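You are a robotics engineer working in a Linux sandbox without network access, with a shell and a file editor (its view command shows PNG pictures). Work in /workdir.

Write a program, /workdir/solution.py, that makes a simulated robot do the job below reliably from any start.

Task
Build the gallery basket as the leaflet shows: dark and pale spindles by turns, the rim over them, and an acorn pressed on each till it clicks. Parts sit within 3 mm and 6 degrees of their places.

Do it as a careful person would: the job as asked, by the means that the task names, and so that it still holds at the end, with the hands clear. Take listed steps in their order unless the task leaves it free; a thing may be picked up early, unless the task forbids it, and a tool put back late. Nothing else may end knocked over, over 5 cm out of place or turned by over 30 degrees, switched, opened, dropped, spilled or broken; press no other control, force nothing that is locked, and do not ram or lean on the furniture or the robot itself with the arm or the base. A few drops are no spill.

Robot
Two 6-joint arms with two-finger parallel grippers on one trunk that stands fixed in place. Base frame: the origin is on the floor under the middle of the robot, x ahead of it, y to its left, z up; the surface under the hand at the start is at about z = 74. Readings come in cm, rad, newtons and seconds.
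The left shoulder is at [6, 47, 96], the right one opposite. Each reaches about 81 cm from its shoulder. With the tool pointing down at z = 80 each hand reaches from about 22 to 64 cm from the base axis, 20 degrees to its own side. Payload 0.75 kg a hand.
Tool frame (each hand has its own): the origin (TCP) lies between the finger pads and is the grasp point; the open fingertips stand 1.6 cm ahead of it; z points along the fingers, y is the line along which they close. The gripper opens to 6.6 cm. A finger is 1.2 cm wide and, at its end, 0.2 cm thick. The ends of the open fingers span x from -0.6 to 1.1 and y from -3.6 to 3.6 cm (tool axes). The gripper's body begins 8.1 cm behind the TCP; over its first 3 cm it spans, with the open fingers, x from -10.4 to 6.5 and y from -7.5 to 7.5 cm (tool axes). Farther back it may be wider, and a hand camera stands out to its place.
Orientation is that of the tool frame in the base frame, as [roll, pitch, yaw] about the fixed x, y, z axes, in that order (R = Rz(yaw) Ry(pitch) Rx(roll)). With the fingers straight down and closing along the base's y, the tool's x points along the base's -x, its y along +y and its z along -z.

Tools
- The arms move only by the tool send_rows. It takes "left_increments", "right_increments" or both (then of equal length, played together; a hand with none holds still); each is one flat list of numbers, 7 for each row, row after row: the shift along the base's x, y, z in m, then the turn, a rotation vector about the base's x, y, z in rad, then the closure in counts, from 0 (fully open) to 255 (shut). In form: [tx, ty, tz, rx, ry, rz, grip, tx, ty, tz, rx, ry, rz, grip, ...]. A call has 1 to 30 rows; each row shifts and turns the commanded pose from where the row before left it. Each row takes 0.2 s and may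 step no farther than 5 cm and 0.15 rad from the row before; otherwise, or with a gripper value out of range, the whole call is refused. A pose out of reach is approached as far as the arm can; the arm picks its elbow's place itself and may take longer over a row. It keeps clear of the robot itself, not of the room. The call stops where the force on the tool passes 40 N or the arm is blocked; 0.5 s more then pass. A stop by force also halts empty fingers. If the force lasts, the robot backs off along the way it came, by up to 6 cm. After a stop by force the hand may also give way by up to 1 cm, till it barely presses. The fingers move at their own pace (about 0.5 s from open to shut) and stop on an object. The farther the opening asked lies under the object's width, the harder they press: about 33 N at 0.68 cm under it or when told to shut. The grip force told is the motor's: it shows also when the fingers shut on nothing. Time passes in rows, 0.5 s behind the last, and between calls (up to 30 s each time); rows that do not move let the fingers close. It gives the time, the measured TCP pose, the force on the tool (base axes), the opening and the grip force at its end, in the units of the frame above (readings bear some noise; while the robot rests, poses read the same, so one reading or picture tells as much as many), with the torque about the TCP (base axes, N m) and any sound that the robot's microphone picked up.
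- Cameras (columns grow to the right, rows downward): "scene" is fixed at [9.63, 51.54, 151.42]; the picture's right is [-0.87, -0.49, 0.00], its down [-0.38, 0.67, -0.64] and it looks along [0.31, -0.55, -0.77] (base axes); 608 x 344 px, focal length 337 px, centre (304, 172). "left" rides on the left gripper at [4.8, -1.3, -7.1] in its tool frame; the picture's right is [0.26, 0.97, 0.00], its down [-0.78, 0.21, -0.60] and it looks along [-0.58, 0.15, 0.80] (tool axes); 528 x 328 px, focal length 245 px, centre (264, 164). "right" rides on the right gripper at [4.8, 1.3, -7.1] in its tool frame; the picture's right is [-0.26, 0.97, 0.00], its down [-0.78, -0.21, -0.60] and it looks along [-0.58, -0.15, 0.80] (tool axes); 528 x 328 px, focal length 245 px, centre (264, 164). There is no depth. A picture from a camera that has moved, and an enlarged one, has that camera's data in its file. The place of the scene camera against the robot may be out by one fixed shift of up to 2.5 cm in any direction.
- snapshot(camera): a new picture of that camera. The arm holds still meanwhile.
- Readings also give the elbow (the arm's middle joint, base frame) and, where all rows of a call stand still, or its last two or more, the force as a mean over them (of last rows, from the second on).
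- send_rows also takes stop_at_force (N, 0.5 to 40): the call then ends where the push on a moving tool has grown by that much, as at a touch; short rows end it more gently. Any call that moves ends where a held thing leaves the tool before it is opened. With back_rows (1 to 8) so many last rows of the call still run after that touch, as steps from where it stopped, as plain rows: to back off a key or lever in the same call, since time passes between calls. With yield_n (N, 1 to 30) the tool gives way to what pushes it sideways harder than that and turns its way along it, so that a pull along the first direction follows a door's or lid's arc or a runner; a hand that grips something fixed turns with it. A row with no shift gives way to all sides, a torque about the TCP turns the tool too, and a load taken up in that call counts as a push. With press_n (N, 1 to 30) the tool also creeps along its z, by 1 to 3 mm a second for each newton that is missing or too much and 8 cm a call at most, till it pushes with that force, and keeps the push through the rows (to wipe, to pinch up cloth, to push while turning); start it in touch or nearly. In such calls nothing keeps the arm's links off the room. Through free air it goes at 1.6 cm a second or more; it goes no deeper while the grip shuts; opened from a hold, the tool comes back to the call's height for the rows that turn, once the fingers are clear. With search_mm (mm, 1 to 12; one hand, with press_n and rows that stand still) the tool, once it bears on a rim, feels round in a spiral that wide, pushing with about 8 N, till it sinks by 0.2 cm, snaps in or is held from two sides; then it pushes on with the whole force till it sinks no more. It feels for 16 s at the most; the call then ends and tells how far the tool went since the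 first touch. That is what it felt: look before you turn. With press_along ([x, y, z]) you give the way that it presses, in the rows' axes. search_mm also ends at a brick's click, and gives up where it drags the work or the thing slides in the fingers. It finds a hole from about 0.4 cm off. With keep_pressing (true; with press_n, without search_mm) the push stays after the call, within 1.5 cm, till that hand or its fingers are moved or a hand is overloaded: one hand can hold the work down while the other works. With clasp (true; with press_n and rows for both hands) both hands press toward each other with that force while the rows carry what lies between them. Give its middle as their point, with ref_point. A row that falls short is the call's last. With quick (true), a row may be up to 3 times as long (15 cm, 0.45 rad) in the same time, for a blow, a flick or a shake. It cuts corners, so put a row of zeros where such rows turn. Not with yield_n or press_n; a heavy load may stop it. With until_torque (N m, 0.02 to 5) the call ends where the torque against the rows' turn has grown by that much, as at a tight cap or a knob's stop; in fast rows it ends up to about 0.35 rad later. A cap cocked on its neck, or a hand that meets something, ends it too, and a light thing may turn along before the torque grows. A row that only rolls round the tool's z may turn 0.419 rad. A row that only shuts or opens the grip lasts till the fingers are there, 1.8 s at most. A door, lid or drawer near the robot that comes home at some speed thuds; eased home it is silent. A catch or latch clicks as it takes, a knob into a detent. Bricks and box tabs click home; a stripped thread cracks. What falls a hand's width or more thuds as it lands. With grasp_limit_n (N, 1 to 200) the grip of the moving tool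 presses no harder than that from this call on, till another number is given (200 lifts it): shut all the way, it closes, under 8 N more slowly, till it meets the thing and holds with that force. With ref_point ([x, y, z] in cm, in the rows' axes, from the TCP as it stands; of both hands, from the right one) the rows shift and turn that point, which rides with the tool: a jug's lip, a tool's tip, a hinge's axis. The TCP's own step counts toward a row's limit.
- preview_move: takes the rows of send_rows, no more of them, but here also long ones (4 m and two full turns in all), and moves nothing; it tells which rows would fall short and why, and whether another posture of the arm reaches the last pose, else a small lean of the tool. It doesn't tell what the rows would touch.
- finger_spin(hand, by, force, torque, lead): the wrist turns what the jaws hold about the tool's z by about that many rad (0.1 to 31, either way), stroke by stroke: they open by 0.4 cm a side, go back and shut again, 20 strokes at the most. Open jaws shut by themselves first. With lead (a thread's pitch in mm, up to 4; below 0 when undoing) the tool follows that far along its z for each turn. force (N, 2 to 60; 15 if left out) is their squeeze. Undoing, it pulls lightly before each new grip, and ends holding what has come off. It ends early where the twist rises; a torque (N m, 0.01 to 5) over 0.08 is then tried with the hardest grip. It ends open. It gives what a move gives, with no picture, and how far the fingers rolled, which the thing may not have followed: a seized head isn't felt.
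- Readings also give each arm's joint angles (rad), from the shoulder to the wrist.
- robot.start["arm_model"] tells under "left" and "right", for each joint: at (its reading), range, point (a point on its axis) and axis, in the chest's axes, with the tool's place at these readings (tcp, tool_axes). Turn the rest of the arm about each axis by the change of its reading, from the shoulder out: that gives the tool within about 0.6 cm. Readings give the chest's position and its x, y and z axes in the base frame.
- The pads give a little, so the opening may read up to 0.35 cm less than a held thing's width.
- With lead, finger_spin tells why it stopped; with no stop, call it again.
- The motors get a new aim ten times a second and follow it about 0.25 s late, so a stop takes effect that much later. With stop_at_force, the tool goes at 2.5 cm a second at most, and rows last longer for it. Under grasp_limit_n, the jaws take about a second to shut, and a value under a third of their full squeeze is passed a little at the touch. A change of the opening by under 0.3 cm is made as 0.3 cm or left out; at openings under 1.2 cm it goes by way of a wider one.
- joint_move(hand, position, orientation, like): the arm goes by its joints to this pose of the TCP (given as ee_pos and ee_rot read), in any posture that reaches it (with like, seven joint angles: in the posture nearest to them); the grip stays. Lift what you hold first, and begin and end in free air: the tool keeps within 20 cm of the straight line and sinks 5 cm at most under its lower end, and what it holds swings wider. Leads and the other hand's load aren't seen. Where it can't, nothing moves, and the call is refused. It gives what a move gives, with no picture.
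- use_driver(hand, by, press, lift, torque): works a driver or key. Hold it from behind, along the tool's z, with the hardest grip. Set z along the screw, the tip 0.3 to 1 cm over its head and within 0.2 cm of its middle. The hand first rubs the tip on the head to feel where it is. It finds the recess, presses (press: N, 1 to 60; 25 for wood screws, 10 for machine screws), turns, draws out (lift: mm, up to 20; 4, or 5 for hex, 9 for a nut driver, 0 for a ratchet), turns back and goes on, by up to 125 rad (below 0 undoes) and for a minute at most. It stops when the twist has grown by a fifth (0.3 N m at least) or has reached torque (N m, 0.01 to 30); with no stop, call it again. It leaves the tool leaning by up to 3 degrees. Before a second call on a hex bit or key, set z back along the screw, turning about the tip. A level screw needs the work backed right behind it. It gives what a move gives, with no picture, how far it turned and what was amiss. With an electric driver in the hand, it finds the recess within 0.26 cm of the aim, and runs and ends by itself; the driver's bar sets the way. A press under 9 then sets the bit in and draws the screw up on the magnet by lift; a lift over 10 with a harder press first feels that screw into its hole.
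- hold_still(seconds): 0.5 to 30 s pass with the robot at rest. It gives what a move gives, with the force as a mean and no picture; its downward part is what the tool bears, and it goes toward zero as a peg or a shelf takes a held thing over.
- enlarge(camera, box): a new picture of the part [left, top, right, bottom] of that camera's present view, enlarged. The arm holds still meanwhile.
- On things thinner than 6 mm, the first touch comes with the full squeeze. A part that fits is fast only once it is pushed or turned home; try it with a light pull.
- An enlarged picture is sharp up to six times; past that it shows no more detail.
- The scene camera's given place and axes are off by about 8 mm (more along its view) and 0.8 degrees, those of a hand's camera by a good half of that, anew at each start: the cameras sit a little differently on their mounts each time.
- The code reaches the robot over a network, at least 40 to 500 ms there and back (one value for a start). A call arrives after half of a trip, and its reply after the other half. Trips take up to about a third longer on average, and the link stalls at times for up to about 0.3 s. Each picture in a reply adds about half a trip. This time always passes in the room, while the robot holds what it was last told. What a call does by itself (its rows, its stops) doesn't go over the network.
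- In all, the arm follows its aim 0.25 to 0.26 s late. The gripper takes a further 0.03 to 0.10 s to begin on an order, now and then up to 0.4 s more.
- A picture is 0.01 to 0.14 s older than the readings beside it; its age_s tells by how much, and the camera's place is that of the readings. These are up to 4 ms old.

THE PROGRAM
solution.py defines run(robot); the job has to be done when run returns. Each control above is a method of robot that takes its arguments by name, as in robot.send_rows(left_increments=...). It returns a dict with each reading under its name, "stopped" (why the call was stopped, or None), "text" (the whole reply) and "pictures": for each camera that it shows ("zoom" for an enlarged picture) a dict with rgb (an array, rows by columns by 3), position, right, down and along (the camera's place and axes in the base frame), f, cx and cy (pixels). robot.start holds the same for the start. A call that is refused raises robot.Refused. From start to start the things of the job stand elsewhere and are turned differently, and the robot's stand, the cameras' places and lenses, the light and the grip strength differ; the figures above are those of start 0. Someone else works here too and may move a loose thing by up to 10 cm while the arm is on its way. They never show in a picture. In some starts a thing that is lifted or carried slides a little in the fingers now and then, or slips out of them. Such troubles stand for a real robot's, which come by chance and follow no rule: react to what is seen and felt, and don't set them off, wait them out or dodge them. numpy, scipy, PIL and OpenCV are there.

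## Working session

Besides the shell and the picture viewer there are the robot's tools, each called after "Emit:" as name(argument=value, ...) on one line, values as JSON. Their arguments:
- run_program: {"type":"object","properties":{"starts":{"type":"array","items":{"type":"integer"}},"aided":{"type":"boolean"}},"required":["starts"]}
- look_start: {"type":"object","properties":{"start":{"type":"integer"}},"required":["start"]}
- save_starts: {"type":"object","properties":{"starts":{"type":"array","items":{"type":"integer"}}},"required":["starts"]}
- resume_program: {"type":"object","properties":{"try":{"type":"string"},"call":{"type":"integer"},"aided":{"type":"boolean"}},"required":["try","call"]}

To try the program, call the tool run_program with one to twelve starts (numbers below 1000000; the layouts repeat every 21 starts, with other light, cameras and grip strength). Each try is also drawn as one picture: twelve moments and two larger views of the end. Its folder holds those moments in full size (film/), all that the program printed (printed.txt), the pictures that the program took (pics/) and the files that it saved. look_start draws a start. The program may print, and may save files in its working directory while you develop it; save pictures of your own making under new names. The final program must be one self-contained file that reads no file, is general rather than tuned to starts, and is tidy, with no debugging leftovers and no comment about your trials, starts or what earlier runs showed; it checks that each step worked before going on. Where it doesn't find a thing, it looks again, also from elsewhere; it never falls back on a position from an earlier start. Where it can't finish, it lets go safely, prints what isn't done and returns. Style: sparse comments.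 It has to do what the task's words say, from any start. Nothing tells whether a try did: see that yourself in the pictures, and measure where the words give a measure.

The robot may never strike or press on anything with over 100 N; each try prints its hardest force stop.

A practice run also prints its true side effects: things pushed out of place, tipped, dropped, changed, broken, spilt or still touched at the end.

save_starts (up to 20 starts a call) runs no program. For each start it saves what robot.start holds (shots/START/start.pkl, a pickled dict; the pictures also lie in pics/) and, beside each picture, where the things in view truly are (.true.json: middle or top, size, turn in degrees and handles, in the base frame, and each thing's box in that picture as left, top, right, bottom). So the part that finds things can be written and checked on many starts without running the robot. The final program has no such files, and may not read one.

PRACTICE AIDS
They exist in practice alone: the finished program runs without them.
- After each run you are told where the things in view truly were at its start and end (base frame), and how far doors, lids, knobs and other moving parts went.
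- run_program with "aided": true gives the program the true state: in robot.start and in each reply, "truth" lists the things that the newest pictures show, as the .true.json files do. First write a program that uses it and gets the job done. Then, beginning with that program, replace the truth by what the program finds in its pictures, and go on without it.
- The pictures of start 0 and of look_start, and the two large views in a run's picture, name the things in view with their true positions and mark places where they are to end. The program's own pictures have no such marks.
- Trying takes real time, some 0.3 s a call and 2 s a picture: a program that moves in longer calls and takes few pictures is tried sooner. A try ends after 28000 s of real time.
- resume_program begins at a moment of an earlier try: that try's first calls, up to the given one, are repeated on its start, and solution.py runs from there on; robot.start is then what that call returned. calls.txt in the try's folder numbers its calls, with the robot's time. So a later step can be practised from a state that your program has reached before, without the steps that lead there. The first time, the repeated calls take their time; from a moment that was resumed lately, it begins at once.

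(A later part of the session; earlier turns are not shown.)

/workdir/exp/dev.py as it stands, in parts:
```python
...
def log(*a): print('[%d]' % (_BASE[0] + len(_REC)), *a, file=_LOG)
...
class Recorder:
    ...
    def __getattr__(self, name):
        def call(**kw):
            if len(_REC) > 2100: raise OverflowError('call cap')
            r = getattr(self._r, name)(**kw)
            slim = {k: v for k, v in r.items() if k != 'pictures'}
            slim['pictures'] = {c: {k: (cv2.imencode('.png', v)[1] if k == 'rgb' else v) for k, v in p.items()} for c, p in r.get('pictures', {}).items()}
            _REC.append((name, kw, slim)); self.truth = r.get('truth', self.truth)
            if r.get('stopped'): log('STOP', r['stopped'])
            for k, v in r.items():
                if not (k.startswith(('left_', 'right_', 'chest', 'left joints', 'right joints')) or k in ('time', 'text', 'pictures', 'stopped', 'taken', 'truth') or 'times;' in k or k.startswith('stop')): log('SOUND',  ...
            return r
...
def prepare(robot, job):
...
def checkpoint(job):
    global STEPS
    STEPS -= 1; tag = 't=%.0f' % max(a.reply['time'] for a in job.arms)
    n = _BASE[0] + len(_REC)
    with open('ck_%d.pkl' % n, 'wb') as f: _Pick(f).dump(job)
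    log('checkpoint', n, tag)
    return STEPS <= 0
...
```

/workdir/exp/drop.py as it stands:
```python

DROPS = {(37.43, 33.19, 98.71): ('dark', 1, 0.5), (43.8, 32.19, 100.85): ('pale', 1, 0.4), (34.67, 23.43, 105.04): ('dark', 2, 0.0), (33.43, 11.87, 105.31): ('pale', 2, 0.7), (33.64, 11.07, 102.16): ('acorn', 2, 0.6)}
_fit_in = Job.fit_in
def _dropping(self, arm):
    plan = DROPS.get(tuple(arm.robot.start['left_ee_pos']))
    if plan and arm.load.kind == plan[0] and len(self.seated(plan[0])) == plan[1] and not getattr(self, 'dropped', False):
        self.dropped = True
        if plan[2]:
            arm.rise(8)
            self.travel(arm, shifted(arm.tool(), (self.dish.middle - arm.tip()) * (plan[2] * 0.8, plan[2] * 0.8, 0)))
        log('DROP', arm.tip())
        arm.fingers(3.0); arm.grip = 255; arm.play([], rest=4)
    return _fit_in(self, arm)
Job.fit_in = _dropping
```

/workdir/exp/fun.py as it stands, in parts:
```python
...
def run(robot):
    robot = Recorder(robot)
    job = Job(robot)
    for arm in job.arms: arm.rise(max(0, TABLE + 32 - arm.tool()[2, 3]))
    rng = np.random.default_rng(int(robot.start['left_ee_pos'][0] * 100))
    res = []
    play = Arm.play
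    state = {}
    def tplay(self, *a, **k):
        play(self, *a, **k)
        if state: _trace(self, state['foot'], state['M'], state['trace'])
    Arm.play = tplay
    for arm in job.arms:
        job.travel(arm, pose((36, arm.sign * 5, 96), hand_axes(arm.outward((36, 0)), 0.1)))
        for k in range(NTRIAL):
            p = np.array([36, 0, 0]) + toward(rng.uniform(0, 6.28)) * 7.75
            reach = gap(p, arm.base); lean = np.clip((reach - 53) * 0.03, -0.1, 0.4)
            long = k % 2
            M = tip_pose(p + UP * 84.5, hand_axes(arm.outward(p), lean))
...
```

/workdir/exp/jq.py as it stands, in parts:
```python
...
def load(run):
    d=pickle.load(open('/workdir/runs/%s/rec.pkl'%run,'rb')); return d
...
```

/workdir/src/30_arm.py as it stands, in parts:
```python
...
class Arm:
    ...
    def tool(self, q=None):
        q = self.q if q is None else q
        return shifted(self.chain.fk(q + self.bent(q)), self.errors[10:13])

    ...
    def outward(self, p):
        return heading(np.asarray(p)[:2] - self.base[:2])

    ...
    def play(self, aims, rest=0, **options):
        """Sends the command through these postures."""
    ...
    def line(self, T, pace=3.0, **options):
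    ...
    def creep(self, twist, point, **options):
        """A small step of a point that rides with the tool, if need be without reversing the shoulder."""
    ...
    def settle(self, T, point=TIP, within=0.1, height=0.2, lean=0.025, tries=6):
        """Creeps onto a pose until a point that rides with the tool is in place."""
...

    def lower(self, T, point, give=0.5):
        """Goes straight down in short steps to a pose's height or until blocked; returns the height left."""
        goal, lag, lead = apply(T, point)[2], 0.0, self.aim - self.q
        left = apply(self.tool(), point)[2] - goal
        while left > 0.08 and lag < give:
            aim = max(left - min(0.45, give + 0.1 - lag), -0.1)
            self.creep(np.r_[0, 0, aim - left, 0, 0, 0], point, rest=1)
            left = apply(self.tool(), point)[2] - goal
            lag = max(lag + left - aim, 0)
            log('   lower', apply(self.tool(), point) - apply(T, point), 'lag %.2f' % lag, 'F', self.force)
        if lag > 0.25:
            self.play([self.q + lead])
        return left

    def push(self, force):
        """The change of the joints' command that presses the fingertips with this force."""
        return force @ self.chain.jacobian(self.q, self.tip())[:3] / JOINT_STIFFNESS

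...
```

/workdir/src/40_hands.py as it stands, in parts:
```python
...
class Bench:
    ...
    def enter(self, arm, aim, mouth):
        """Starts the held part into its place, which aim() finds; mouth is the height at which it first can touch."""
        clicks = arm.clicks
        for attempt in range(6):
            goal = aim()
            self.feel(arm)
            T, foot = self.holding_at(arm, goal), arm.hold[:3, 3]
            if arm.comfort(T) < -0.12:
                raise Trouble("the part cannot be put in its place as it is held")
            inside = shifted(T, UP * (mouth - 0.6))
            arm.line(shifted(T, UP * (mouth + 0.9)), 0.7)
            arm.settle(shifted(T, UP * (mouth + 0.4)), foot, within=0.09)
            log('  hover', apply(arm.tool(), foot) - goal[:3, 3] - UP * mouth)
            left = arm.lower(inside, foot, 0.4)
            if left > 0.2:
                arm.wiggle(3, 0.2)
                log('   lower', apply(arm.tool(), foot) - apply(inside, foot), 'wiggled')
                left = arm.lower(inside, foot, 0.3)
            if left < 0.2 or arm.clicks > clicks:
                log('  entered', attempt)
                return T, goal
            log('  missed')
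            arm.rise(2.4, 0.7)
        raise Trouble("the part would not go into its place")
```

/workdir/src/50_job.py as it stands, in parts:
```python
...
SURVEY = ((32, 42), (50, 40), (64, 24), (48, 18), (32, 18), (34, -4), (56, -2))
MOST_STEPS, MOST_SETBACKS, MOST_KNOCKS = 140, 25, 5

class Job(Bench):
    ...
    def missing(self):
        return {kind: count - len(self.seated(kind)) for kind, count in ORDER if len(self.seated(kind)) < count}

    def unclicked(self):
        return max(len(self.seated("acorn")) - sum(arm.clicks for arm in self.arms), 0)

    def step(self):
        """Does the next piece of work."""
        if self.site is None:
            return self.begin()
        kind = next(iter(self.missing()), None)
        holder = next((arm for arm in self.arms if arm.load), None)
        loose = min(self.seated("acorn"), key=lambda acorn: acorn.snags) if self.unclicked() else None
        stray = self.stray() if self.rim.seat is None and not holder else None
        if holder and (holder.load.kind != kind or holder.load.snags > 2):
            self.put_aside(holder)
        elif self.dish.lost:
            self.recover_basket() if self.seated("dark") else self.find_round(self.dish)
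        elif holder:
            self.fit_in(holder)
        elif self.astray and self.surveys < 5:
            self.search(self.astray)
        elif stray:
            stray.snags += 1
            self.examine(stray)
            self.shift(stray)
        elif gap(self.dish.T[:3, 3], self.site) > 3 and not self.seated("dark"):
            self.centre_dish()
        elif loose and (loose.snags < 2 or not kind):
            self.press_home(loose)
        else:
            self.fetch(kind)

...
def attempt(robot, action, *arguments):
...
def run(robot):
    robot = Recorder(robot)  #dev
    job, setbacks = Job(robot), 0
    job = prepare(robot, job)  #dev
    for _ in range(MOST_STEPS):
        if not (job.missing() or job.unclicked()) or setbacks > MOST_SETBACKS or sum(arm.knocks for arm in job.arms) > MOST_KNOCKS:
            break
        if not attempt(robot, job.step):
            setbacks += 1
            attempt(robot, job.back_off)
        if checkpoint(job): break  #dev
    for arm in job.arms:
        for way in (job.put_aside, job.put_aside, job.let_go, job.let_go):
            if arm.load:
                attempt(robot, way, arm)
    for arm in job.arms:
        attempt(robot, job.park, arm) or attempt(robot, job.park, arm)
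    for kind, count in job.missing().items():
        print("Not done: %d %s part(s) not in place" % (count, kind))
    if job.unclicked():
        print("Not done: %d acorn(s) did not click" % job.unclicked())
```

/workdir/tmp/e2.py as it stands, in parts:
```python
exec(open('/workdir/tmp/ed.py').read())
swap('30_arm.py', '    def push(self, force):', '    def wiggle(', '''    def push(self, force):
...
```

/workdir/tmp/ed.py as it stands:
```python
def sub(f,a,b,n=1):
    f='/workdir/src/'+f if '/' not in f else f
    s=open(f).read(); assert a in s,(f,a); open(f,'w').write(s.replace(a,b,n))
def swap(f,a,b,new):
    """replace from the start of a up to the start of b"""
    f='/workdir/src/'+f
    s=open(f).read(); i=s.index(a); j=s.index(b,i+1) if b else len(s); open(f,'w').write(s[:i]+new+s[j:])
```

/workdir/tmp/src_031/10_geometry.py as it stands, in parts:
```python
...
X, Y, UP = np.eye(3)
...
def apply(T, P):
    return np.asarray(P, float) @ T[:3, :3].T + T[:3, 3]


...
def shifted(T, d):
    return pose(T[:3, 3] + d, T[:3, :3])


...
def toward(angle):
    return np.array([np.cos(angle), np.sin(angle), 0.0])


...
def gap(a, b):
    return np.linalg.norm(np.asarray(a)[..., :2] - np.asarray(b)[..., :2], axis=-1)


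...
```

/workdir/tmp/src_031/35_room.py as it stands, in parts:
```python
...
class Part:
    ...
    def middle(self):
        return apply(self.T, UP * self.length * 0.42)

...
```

```bash
cd /workdir && cat > tmp/t.py <<'E'
import sys, glob, pickle, numpy as np
np.set_printoptions(precision=2, suppress=True, linewidth=200)
res = sum((pickle.load(open(f, 'rb')) for f in glob.glob('/workdir/runs/032_*/res.pkl')), [])
for s in (0, 1, 2):
  k = 0
  for _, l, reach, az, left, tr in res:
    if _ == s and l == 1:
        k += 1
        R = tr[:, 0] * np.cos(az) + tr[:, 1] * np.sin(az)
        if k < 15: print(s, '%.0f' % reach, ' '.join('(%.2f %.2f)' % p for p in zip(R, tr[:, 2])))
rows = pickle.load(open('/workdir/tmp/ent.pkl', 'rb'))
for r in [r for r in rows if r['kind'] == 'sp' and not r['ok']][:25]: print('M', r['start'], r['call'], '%.0f' % r['reach'], ' '.join('(%.2f %.2f)' % (p[0], p[2] - 0.6) for p in r['pts']))
E
python3 tmp/t.py
```

```text
0 52 (-0.04 1.09) (0.08 0.45) (-0.24 -0.49) (-0.35 -0.83)
0 63 (0.14 0.91) (0.03 0.55) (-0.22 -0.42) (-0.30 -0.90)
0 62 (0.14 1.10) (0.13 0.53) (-0.22 0.10) (-0.37 -0.10) (-0.19 0.07) (-0.15 0.10) (0.07 0.66) (0.06 0.05) (0.17 -0.30) (0.13 -0.76)
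0 54 (-0.04 1.16) (0.01 0.40) (0.03 -0.17) (-0.27 -0.94)
0 56 (-0.06 0.87) (-0.18 0.33) (-0.17 0.30) (-0.20 0.12) (0.10 0.39) (0.13 0.40) (-0.01 0.49) (0.18 0.22) (0.14 -0.14) (0.11 -0.54)
0 52 (0.01 0.92) (-0.08 0.45) (-0.11 0.05) (-0.19 0.04) (-0.14 0.39) (0.01 0.56) (0.05 0.13) (0.10 -0.25) (0.09 -0.74)
0 52 (0.23 1.07) (0.04 0.45) (-0.03 -0.04) (-0.30 -0.73)
0 61 (0.00 1.15) (0.32 0.79) (0.12 0.21) (-0.01 -0.00) (-0.25 -0.03) (0.03 0.68) (0.04 0.37) (0.12 -0.06) (0.14 -0.34) (0.15 -0.60)
0 49 (-0.01 1.16) (-0.10 0.38) (-0.03 0.23) (0.00 0.21) (0.01 0.21) (0.20 -0.22) (0.15 -0.72)
0 53 (-0.10 0.88) (-0.15 0.23) (-0.24 -0.09) (-0.20 0.19) (-0.06 0.31) (0.05 0.06) (0.02 -0.26) (0.01 -0.69)
0 49 (0.06 1.09) (-0.04 0.35) (-0.22 -0.33) (-0.61 -0.98)
0 63 (0.18 1.07) (-0.12 0.06) (-0.20 -0.09) (-0.23 0.35) (-0.01 0.36) (-0.16 -0.39) (0.04 -0.36) (-0.16 -0.97)
0 59 (0.07 1.11) (0.02 0.50) (0.14 -0.11) (0.16 -0.76)
0 50 (-0.20 0.88) (-0.14 0.43) (-0.11 0.18) (-0.10 0.26) (0.07 0.23) (0.07 0.23) (0.02 0.20) (-0.25 -0.33) (-0.27 -0.81)
1 52 (0.33 1.07) (0.06 0.41) (-0.04 0.24) (-0.29 0.13) (-0.24 0.28) (0.06 0.28) (0.10 0.31) (0.23 0.28) (-0.16 -0.11) (-0.02 -0.46) (0.08 -0.61)
1 63 (0.08 1.18) (-0.06 0.32) (-0.09 0.10) (0.01 -0.19) (0.01 -0.58)
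1 62 (0.11 1.05) (-0.05 0.24) (-0.18 -0.32) (-0.12 -0.82)
1 54 (0.13 1.18) (0.07 0.62) (-0.05 0.41) (-0.05 0.30) (-0.06 -0.03) (-0.10 -0.48) (-0.18 -0.96)
1 56 (-0.10 0.84) (-0.00 0.23) (-0.20 -0.34) (-0.30 -0.73)
1 52 (0.03 0.97) (-0.05 0.55) (-0.06 0.50) (-0.13 0.18) (-0.11 -0.26) (-0.03 -0.68)
1 52 (0.00 0.94) (0.03 0.34) (-0.05 0.03) (0.04 -0.26) (-0.14 -0.69)
1 61 (0.08 1.21) (0.20 0.65) (0.04 0.22) (-0.02 -0.13) (0.00 -0.18) (-0.10 -0.65)
1 49 (-0.17 0.98) (-0.26 0.20) (-0.11 0.24) (0.01 0.31) (0.17 0.22) (0.02 -0.09) (0.01 -0.21) (0.03 -0.42) (-0.09 -0.77)
1 53 (-0.01 1.09) (0.07 0.37) (-0.07 0.17) (-0.17 0.25) (-0.08 0.29) (0.13 0.26) (0.17 0.24) (0.08 0.12) (-0.13 -0.19) (-0.15 -0.60)
1 49 (0.21 0.94) (0.16 0.39) (0.02 0.19) (-0.22 0.20) (-0.21 0.16) (0.05 0.25) (0.02 0.21) (0.00 0.02) (0.09 -0.03) (0.21 -0.13) (0.05 -0.40) (-0.02 -0.60)
1 63 (-0.01 1.07) (-0.11 0.25) (-0.24 -0.18) (-0.01 0.15) (0.11 0.49) (0.13 0.49) (-0.09 0.58) (-0.10 0.55) (-0.05 -0.09) (-0.19 -0.74)
1 59 (0.05 0.99) (0.22 0.66) (0.13 0.32) (-0.06 0.09) (-0.10 0.19) (-0.02 0.45) (-0.06 0.32) (-0.17 -0.37) (0.29 -0.85)
1 50 (0.03 1.00) (0.06 0.49) (-0.07 0.30) (-0.10 0.19) (-0.10 0.16) (-0.10 0.27) (-0.03 0.36) (0.02 0.17) (0.06 -0.05) (0.09 -0.19) (0.08 -0.41) (-0.02 -0.64)
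2 52 (0.13 1.52) (0.02 0.98) (-0.05 0.82) (-0.10 0.67) (-0.02 0.66) (-0.08 0.18) (-0.11 0.17) (-0.02 0.16) (0.19 -0.04) (0.20 -0.28) (-0.02 -0.66)
2 63 (-0.09 1.27) (0.20 0.91) (-0.04 0.62) (-0.07 0.30) (-0.11 0.17) (0.17 0.18) (-0.04 -0.11) (-0.11 -0.57)
2 62 (-0.10 1.31) (-0.21 0.66) (0.06 0.55) (0.11 0.57) (0.12 1.12) (0.06 0.57) (-0.09 0.22) (-0.12 0.17) (-0.08 0.12) (0.02 0.20) (0.05 0.19) (0.17 0.09) (-0.11 -0.56)
2 54 (0.47 1.61) (0.06 0.68) (0.06 0.39) (0.02 0.05) (0.07 -0.25) (0.10 -0.61)
2 56 (-0.04 1.40) (0.14 1.02) (0.09 0.92) (-0.13 0.31) (-0.24 -0.12) (-0.14 0.20) (-0.07 0.20) (0.13 0.07) (-0.01 -0.30) (-0.06 -0.71)
2 52 (0.22 1.47) (0.12 0.97) (-0.02 0.58) (0.08 0.21) (0.03 -0.09) (-0.08 -0.49) (-0.19 -0.95)
2 52 (0.22 2.18) (-0.02 0.89) (-0.11 0.35) (-0.27 -0.23) (0.03 0.11) (0.06 0.12) (0.03 -0.16) (-0.10 -0.45) (-0.06 -0.54)
2 61 (0.05 1.32) (0.11 1.04) (0.03 0.58) (-0.14 0.21) (-0.20 -0.05) (-0.03 -0.00) (0.03 -0.34) (0.09 -0.44) (0.22 -0.48)
2 49 (0.06 1.44) (0.04 0.90) (-0.07 0.54) (-0.02 0.16) (-0.01 -0.27) (-0.33 -0.85)
2 53 (-0.07 1.25) (0.46 1.23) (0.16 0.81) (0.06 0.72) (-0.26 0.19) (-0.43 -0.16) (-0.13 0.13) (-0.09 0.14) (-0.01 0.15) (0.21 -0.06) (0.13 -0.45) (0.15 -0.64)
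2 49 (-0.00 1.40) (0.33 1.00) (0.22 0.92) (-0.35 0.77) (-0.13 0.62) (-0.02 0.24) (-0.02 0.18) (-0.05 -0.29) (0.06 -0.65)
2 63 (0.48 1.84) (0.32 1.21) (0.13 0.81) (-0.15 0.27) (-0.29 -0.24) (-0.23 0.15) (0.13 0.31) (-0.11 0.25) (-0.09 0.16) (0.06 -0.45) (-0.02 -0.61)
2 59 (-0.17 1.21) (-0.09 0.79) (0.18 0.48) (0.06 0.11) (-0.06 -0.28) (0.18 -0.45) (-0.09 -1.10)
2 50 (0.16 1.24) (-0.12 0.77) (-0.22 0.26) (-0.26 -0.04) (0.03 0.11) (0.05 -0.08) (0.03 -0.33) (0.01 -0.64)
M 42 229 55 (-0.03 0.25) (0.28 0.02) (0.54 -0.04) (0.73 -0.02) (1.34 -0.06)
M 43 245 64 (0.08 0.40) (0.36 0.28) (0.36 -0.12) (0.54 -0.11) (0.44 -0.10) (0.90 -0.16)
M 43 386 50 (0.06 0.52) (0.36 0.28) (0.34 0.00) (0.76 -0.02) (0.84 -0.04) (1.45 -0.07)
M 44 176 57 (0.21 0.42) (0.28 -0.02) (0.42 -0.03) (0.27 -0.04) (0.66 -0.05)
M 44 219 56 (-0.01 0.33) (0.22 0.00) (0.50 0.02) (0.56 0.01) (0.82 -0.01)
M 45 388 63 (0.00 0.41) (0.06 0.00) (0.44 -0.09) (0.88 -0.10) (1.04 -0.13) (1.26 -0.14)
M 46 182 64 (0.07 0.46) (0.45 0.20) (0.51 -0.11) (0.76 -0.14) (0.86 -0.12) (1.28 -0.16)
M 46 294 48 (-0.03 0.37) (0.22 0.01) (0.40 -0.17) (0.73 -0.18) (0.97 -0.18) (1.53 -0.27)
M 49 301 50 (0.01 0.28) (0.40 0.02) (0.69 0.03) (0.82 0.06) (1.34 -0.05)
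M 49 312 50 (-0.01 0.54) (0.01 0.13) (0.27 0.05) (-0.04 0.01) (0.12 -0.07)
M 50 346 47 (-0.01 0.32) (0.23 0.04) (0.52 0.04) (0.53 0.01) (1.12 -0.01)
M 51 277 52 (-0.02 0.34) (0.20 0.01) (0.53 -0.05) (0.57 -0.04) (1.14 -0.11)
M 51 348 55 (0.03 0.47) (0.24 0.17) (0.40 -0.04) (0.70 -0.07) (0.78 -0.08) (1.27 -0.13)
M 52 202 59 (-0.04 0.24) (0.30 0.15) (0.45 -0.05) (0.68 -0.05) (1.08 -0.06)
M 52 290 63 (0.01 0.59) (0.29 0.14) (0.55 -0.05) (0.87 -0.09) (0.99 -0.06) (1.49 -0.09)
M 52 309 63 (0.06 0.44) (0.07 -0.05) (0.15 -0.08) (-0.08 -0.26) (0.11 -0.21)
M 52 331 63 (0.09 0.55) (0.29 0.04) (0.39 0.01) (0.43 0.04) (0.94 -0.03)
M 52 390 68 (-0.02 0.50) (0.27 0.30) (0.27 -0.12) (0.59 -0.14) (0.84 -0.15) (1.01 -0.10)
M 53 188 61 (-0.02 0.34) (0.25 0.11) (0.69 -0.15) (0.70 -0.19) (1.11 -0.24)
M 53 268 51 (0.04 0.43) (0.30 0.22) (0.47 -0.04) (0.36 -0.05) (0.86 -0.09)
M 53 284 51 (0.11 0.49) (0.43 0.37) (0.35 -0.04) (0.46 -0.04) (0.47 0.04) (0.76 -0.02)
M 56 330 51 (0.05 0.32) (0.43 0.02) (0.53 0.02) (0.68 0.02) (1.10 0.02)
M 57 168 55 (-0.05 0.50) (0.32 0.50) (0.12 0.24) (0.42 0.00) (0.77 -0.01)
M 57 252 63 (-0.03 0.45) (0.13 0.10) (0.19 -0.09) (0.31 -0.11) (0.33 -0.17) (0.50 -0.16)
M 58 197 47 (0.00 0.29) (0.33 0.07) (0.35 0.07) (0.44 0.05) (0.97 0.03)
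```

```bash
cd /workdir && cat > tmp/t.py <<'E'
import sys, glob, pickle, numpy as np
np.set_printoptions(precision=2, suppress=True, linewidth=200)
rows = pickle.load(open('/workdir/tmp/ent.pkl', 'rb'))
for kind in ('sp', 'acorn', 'rim'):
    D = []
    for r in rows:
        if r['kind'] != kind: continue
        P = np.array(r['pts']) - (0, 0, 0.6)
        k = np.argmax(P[:, 2] < 0.1)
        if P[k, 2] >= 0.1 or k == 0: continue
        u = min((P[k - 1, 2] - 0.0) / (P[k - 1, 2] - P[k, 2]), 1); p = P[k - 1] + u * (P[k] - P[k - 1])
        good = r['ok'] and np.hypot(*P[-1, :2]) < 0.5
        D.append((p[0], p[1], good and not r['wig'], good))
    D = np.array(D)
    for lo, hi in zip((-9, -0.2, -0.12, -0.05, 0.05, 0.12, 0.2, 0.3), (-0.2, -0.12, -0.05, 0.05, 0.12, 0.2, 0.3, 9)):
        S = D[(D[:, 0] > lo) & (D[:, 0] <= hi)]
        if len(S): print(kind, lo, hi, len(S), 'direct %.2f in the end %.2f' % tuple(S[:, 2:].mean(0)))
E
python3 tmp/t.py
```

```text
sp -9 -0.2 1 direct 1.00 in the end 1.00
sp -0.2 -0.12 20 direct 0.90 in the end 1.00
sp -0.12 -0.05 58 direct 0.93 in the end 0.98
sp -0.05 0.05 116 direct 0.91 in the end 0.98
sp 0.05 0.12 50 direct 0.76 in the end 0.94
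sp 0.12 0.2 26 direct 0.58 in the end 0.85
sp 0.2 0.3 35 direct 0.14 in the end 0.17
sp 0.3 9 27 direct 0.00 in the end 0.00
acorn -9 -0.2 3 direct 0.67 in the end 0.67
acorn -0.2 -0.12 10 direct 0.80 in the end 0.80
acorn -0.12 -0.05 60 direct 0.90 in the end 0.92
acorn -0.05 0.05 124 direct 0.92 in the end 0.98
acorn 0.05 0.12 32 direct 0.84 in the end 0.94
acorn 0.12 0.2 25 direct 0.64 in the end 0.84
acorn 0.2 0.3 15 direct 0.13 in the end 0.47
acorn 0.3 9 12 direct 0.17 in the end 0.17
rim -0.12 -0.05 13 direct 0.85 in the end 0.92
rim -0.05 0.05 16 direct 0.94 in the end 0.94
rim 0.05 0.12 3 direct 0.67 in the end 0.67
rim 0.12 0.2 4 direct 1.00 in the end 1.00
rim 0.3 9 3 direct 0.33 in the end 0.33
```

```bash
cd /workdir && cat > tmp/e.py <<'E'
exec(open('/workdir/tmp/ed.py').read())
V, A, H, J = 'src/20_vision.py', 'src/30_arm.py', 'src/40_hands.py', 'src/50_job.py'
swap(A, '    def lower(self', '    def push(self', '''    def lower(self, T, point, give=0.5):
        """Comes down onto a pose in short steps, or until blocked; returns the height left."""
        goal, lag, lead = apply(T, point), 0.0, self.aim - self.q
        off = apply(self.tool(), point) - goal
        while off[2] > 0.08 and lag < give:
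            aim = max(off[2] - min(0.3, give + 0.1 - lag), -0.1)
            self.creep(np.r_[-0.8 * off[:2], aim - off[2], 0, 0, 0], point, rest=1)
            off = apply(self.tool(), point) - goal
            lag = max(lag + off[2] - aim, 0)
            log('   lower', off, 'lag %.2f' % lag, 'F', self.force)
        if lag > 0.25:
            self.play([self.q + lead])
        return off[2]

''')
sub(H, """            inside = shifted(T, UP * (mouth - 0.6))
            arm.line(shifted(T, UP * (mouth + 0.9)), 0.7)
            arm.settle(shifted(T, UP * (mouth + 0.4)), foot, within=0.09)
""", """            # A blocked hand creeps away from the shoulder, so it starts a little short of the middle.
            inside = shifted(T, UP * (mouth - 0.6) - 0.07 * toward(arm.outward(T[:3, 3])))
            arm.line(shifted(inside, UP * 1.5), 0.7)
            arm.settle(shifted(inside, UP), foot, within=0.09)
""")
sub(H, "            if left < 0.2 or arm.clicks > clicks:", "            if left < 0.2 and gap(apply(arm.tool(), foot), goal[:3, 3]) < 0.5 or arm.clicks > clicks:")
sub(J, "MOST_STEPS, MOST_SETBACKS, MOST_KNOCKS = 140, 25, 5", "PATIENCE, MOST_KNOCKS = 30, 5  # Steps without progress, and stops by force, after which the job is given up.")
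sub(J, '''    def step(self):''', '''    def work_left(self):
        return 2 * sum(self.missing().values()) + self.unclicked()

    def step(self):''')
swap(J, "    job, setbacks = Job(robot), 0", "    for arm in job.arms:\n        for way", '''    job = Job(robot)
    job = prepare(robot, job)  #dev
    least, idle = job.work_left(), 0
    while job.work_left() and idle < PATIENCE and sum(arm.knocks for arm in job.arms) < MOST_KNOCKS:
        if not attempt(robot, job.step):
            attempt(robot, job.back_off)
        least, idle = min(least, job.work_left()), 0 if job.work_left() < least else idle + 1
        if checkpoint(job): break  #dev
''')
E
python3 tmp/e.py; tail -32 src/50_job.py; sed -i 's/if len(_REC) > 2100/if len(_REC) > 2400/' exp/dev.py; ./build.sh exp/drop.py
```

```text
def attempt(robot, action, *arguments):
    try:
        action(*arguments)
        return True
    except (Trouble, robot.Refused) as trouble:
        print("Setback:", trouble)  #final
        log('SETBACK', trouble)
        return False


def run(robot):
    robot = Recorder(robot)  #dev
    job, setbacks = Job(robot), 0
    job = prepare(robot, job)  #dev
    for _ in range(MOST_STEPS):
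        if not (job.missing() or job.unclicked()) or setbacks > MOST_SETBACKS or sum(arm.knocks for arm in job.arms) > MOST_KNOCKS:
            break
        if not attempt(robot, job.step):
            setbacks += 1
            attempt(robot, job.back_off)
        if checkpoint(job): break  #dev
    for arm in job.arms:
        for way in (job.put_aside, job.put_aside, job.let_go, job.let_go):
            if arm.load:
                attempt(robot, way, arm)
    for arm in job.arms:
        attempt(robot, job.park, arm) or attempt(robot, job.park, arm)
    for kind, count in job.missing().items():
        print("Not done: %d %s part(s) not in place" % (count, kind))
    if job.unclicked():
        print("Not done: %d acorn(s) did not click" % job.unclicked())
Traceback (most recent call last):
  File "/workdir/tmp/e.py", line 3, in <module>
    swap(A, '    def lower(self', '    def push(self', '''    def lower(self, T, point, give=0.5):
    ~~~~^^^^^^^^^^^^^^^^^^^^^^^^^^^^^^^^^^^^^^^^^^^^^^^^^^^^^^^^^^^^^^^^^^^^^^^^^^^^^^^^^^^^^^^^^^
            """Comes down onto a pose in short steps, or until blocked; returns the height left."""
            ^^^^^^^^^^^^^^^^^^^^^^^^^^^^^^^^^^^^^^^^^^^^^^^^^^^^^^^^^^^^^^^^^^^^^^^^^^^^^^^^^^^^^^^
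    ...<11 lines>...
    
    
    ''')
    ^^^^
  File "<string>", line 7, in swap
FileNotFoundError: [Errno 2] No such file or directory: '/workdir/src/src/30_arm.py'
```

```bash
cd /workdir && cat tmp/ed.py; diff <(cat tmp/src_031/*.py) <(cat src/*.py) | grep -c '^[<>]'; sed -i "s#swap(A,#swap('30_arm.py',#; s#swap(J,#swap('50_job.py',#" tmp/e.py; python3 tmp/e.py; tail -22 src/50_job.py; ./build.sh exp/drop.py; diff <(cat tmp/src_031/*.py) <(cat src/*.py) | grep '^>' | cut -c1-150
```

```text
def sub(f,a,b,n=1):
    f='/workdir/src/'+f if '/' not in f else f
    s=open(f).read(); assert a in s,(f,a); open(f,'w').write(s.replace(a,b,n))
def swap(f,a,b,new):
    """replace from the start of a up to the start of b"""
    f='/workdir/src/'+f
    s=open(f).read(); i=s.index(a); j=s.index(b,i+1) if b else len(s); open(f,'w').write(s[:i]+new+s[j:])
85


def run(robot):
    robot = Recorder(robot)  #dev
    job = Job(robot)
    job = prepare(robot, job)  #dev
    least, idle = job.work_left(), 0
    while job.work_left() and idle < PATIENCE and sum(arm.knocks for arm in job.arms) < MOST_KNOCKS:
        if not attempt(robot, job.step):
            attempt(robot, job.back_off)
        least, idle = min(least, job.work_left()), 0 if job.work_left() < least else idle + 1
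        if checkpoint(job): break  #dev
    for arm in job.arms:
        for way in (job.put_aside, job.put_aside, job.let_go, job.let_go):
            if arm.load:
                attempt(robot, way, arm)
    for arm in job.arms:
        attempt(robot, job.park, arm) or attempt(robot, job.park, arm)
    for kind, count in job.missing().items():
        print("Not done: %d %s part(s) not in place" % (count, kind))
    if job.unclicked():
        print("Not done: %d acorn(s) did not click" % job.unclicked())
> def find_fallen(views, kind, level):
>     """Poses of spindles that lie on their side at this level, with either end as the foot."""
>     grid = table_grid(0.25, level + 0.8)
>         return min(self.chain.comfort(q), 0.12 * (off - 1.5))
>             goal = q + short * np.sign(q - self.q) * self.play_band(q) / 2
>         here = self.tool()
>         step = self.solve(nudge(here @ pose(point), twist) @ pose(-point)) - self.solve(here)
>             J = self.chain.jacobian(self.q + self.bent(self.q), apply(here, point) - self.errors[10:13])
>         """Comes down onto a pose in short steps, or until blocked; returns the height left."""
>         goal, lag, lead = apply(T, point), 0.0, self.aim - self.q
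>         off = apply(self.tool(), point) - goal
>         while off[2] > 0.08 and lag < give:
>             aim = max(off[2] - min(0.3, give + 0.1 - lag), -0.1)
>             self.creep(np.r_[-0.8 * off[:2], aim - off[2], 0, 0, 0], point, rest=1)
>             off = apply(self.tool(), point) - goal
>             lag = max(lag + off[2] - aim, 0)
>             log('   lower', off, 'lag %.2f' % lag, 'F', self.force)
>         return off[2]
>     def press(self, forces, lean=0.0, then=None):
>         way = lean * out + self.tool()[:3, 2] * (0.35, 0.35, 0) - UP
> RANK_COST = 0.2
>                 q = arm.posture(tool)
>                 comfort = min(arm.comfort(shifted(tool, way)) for way in (0, UP * 3, unit(UP - tool[:3, 2]) * 4.5))
>     def choose(self, arm, part, grip, goals, posts, opening, care):
>         """The cost, the tool pose and the goal that suit this grip best, the first goals being preferred."""
>         best = (np.inf, None, None)
>         for rank, goal in enumerate(goals):
>             if RANK_COST * rank < best[0]:
>                 cost, tool = self.easiest(arm, goal, grip, part.spins, posts, opening, care)
>                 if cost + RANK_COST * rank < best[0]:
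>                     best = (cost + RANK_COST * rank, tool, goal)
>         return best
> 
>         posts, takes, best = self.posts(part), [], (4.0 if care == 1 else np.inf, None)
>                         cost += 2 * sum(hand is arm and way @ tool[:3, 2] > 0.99 for hand, way in part.failed)
>             if arm not in known:
>                 known[arm] = goals(arm)
>             more, _, goal = self.choose(arm, part, grip, known[arm], posts, width + 1.4, care)
>             if cost + more < best[0]:
>                 best = (cost + more, (arm, grip, width, goal))
>         arm.settle(at(over + 2.5), within=1.5, height=1.5, lean=0.15, tries=2)
>         """Brings the held part to this height over the goal that suits the grip best; returns that goal, if any."""
>             _, tool, goal = self.choose(arm, part, inv(arm.hold), goals, posts, arm.width + 0.8, care)
>             if goal is not None:
>                 self.travel(arm, shifted(tool, UP * height), rest=1)
>                 self.check_grip(arm)
>                 return goal
>         """Sets the held part down in one of these poses that suits the grip; tells whether one did."""
>             # A blocked hand creeps away from the shoulder, so it starts a little short of the middle.
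>             inside = shifted(T, UP * (mouth - 0.6) - 0.07 * toward(arm.outward(T[:3, 3])))
>             arm.line(shifted(inside, UP * 1.5), 0.7)
>             arm.settle(shifted(inside, UP), foot, within=0.09)
>             if left < 0.2 and gap(apply(arm.tool(), foot), goal[:3, 3]) < 0.5 or arm.clicks > clicks:
> PATIENCE, MOST_KNOCKS = 30, 5  # Steps without progress, and stops by force, after which the job is given up.
>             standing = [T for T in find_standing(views, kind) if gap(T[:3, 3], self.dish.middle) > DISH_R + 2]
>             poses = [T for T in find_fallen(views, kind, 0) + standing + find_fallen(views, kind, RACK_TOP)
>                      if clearances(Part(kind, T).middle, self.room.posts) > 0]
>         grid = grid[(grid[:, 0] > self.room.front + 4) & (grid[:, 1] < self.room.left - 5) & (gap(grid, arm.base) < 58)]
>         return [p for p, _ in peaks(score * (space > 3.5), grid, 6.0, 1.0)[:5]]
> 
>     def roomy(self, part, poses):
>         return [T for T in poses if clearances(apply(T, part.hull()), self.posts(part)).min() > 2.3]
>             return [T for T in self.roomy(part, poses)
>                     if any(self.easiest(arm, T, grip, part.spins, posts, width + 2)[0] < 2.5 for grip, width in righting)]
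>             if part.snags > 3 and not part.round:
>                 self.lose(part, "the %s part is given up where it lies")
>         if not any(self.set_down(arm, goals) for goals in (upright, self.roomy(part, map(as_held, spots)), [part.T])):
>             arm.press((10, 14, 18, 22), 0.11, then=2.6)
>     def work_left(self):
>         return 2 * sum(self.missing().values()) + self.unclicked()
> 
>     job = Job(robot)
>     least, idle = job.work_left(), 0
>     while job.work_left() and idle < PATIENCE and sum(arm.knocks for arm in job.arms) < MOST_KNOCKS:
>         least, idle = min(least, job.work_left()), 0 if job.work_left() < least else idle + 1
```

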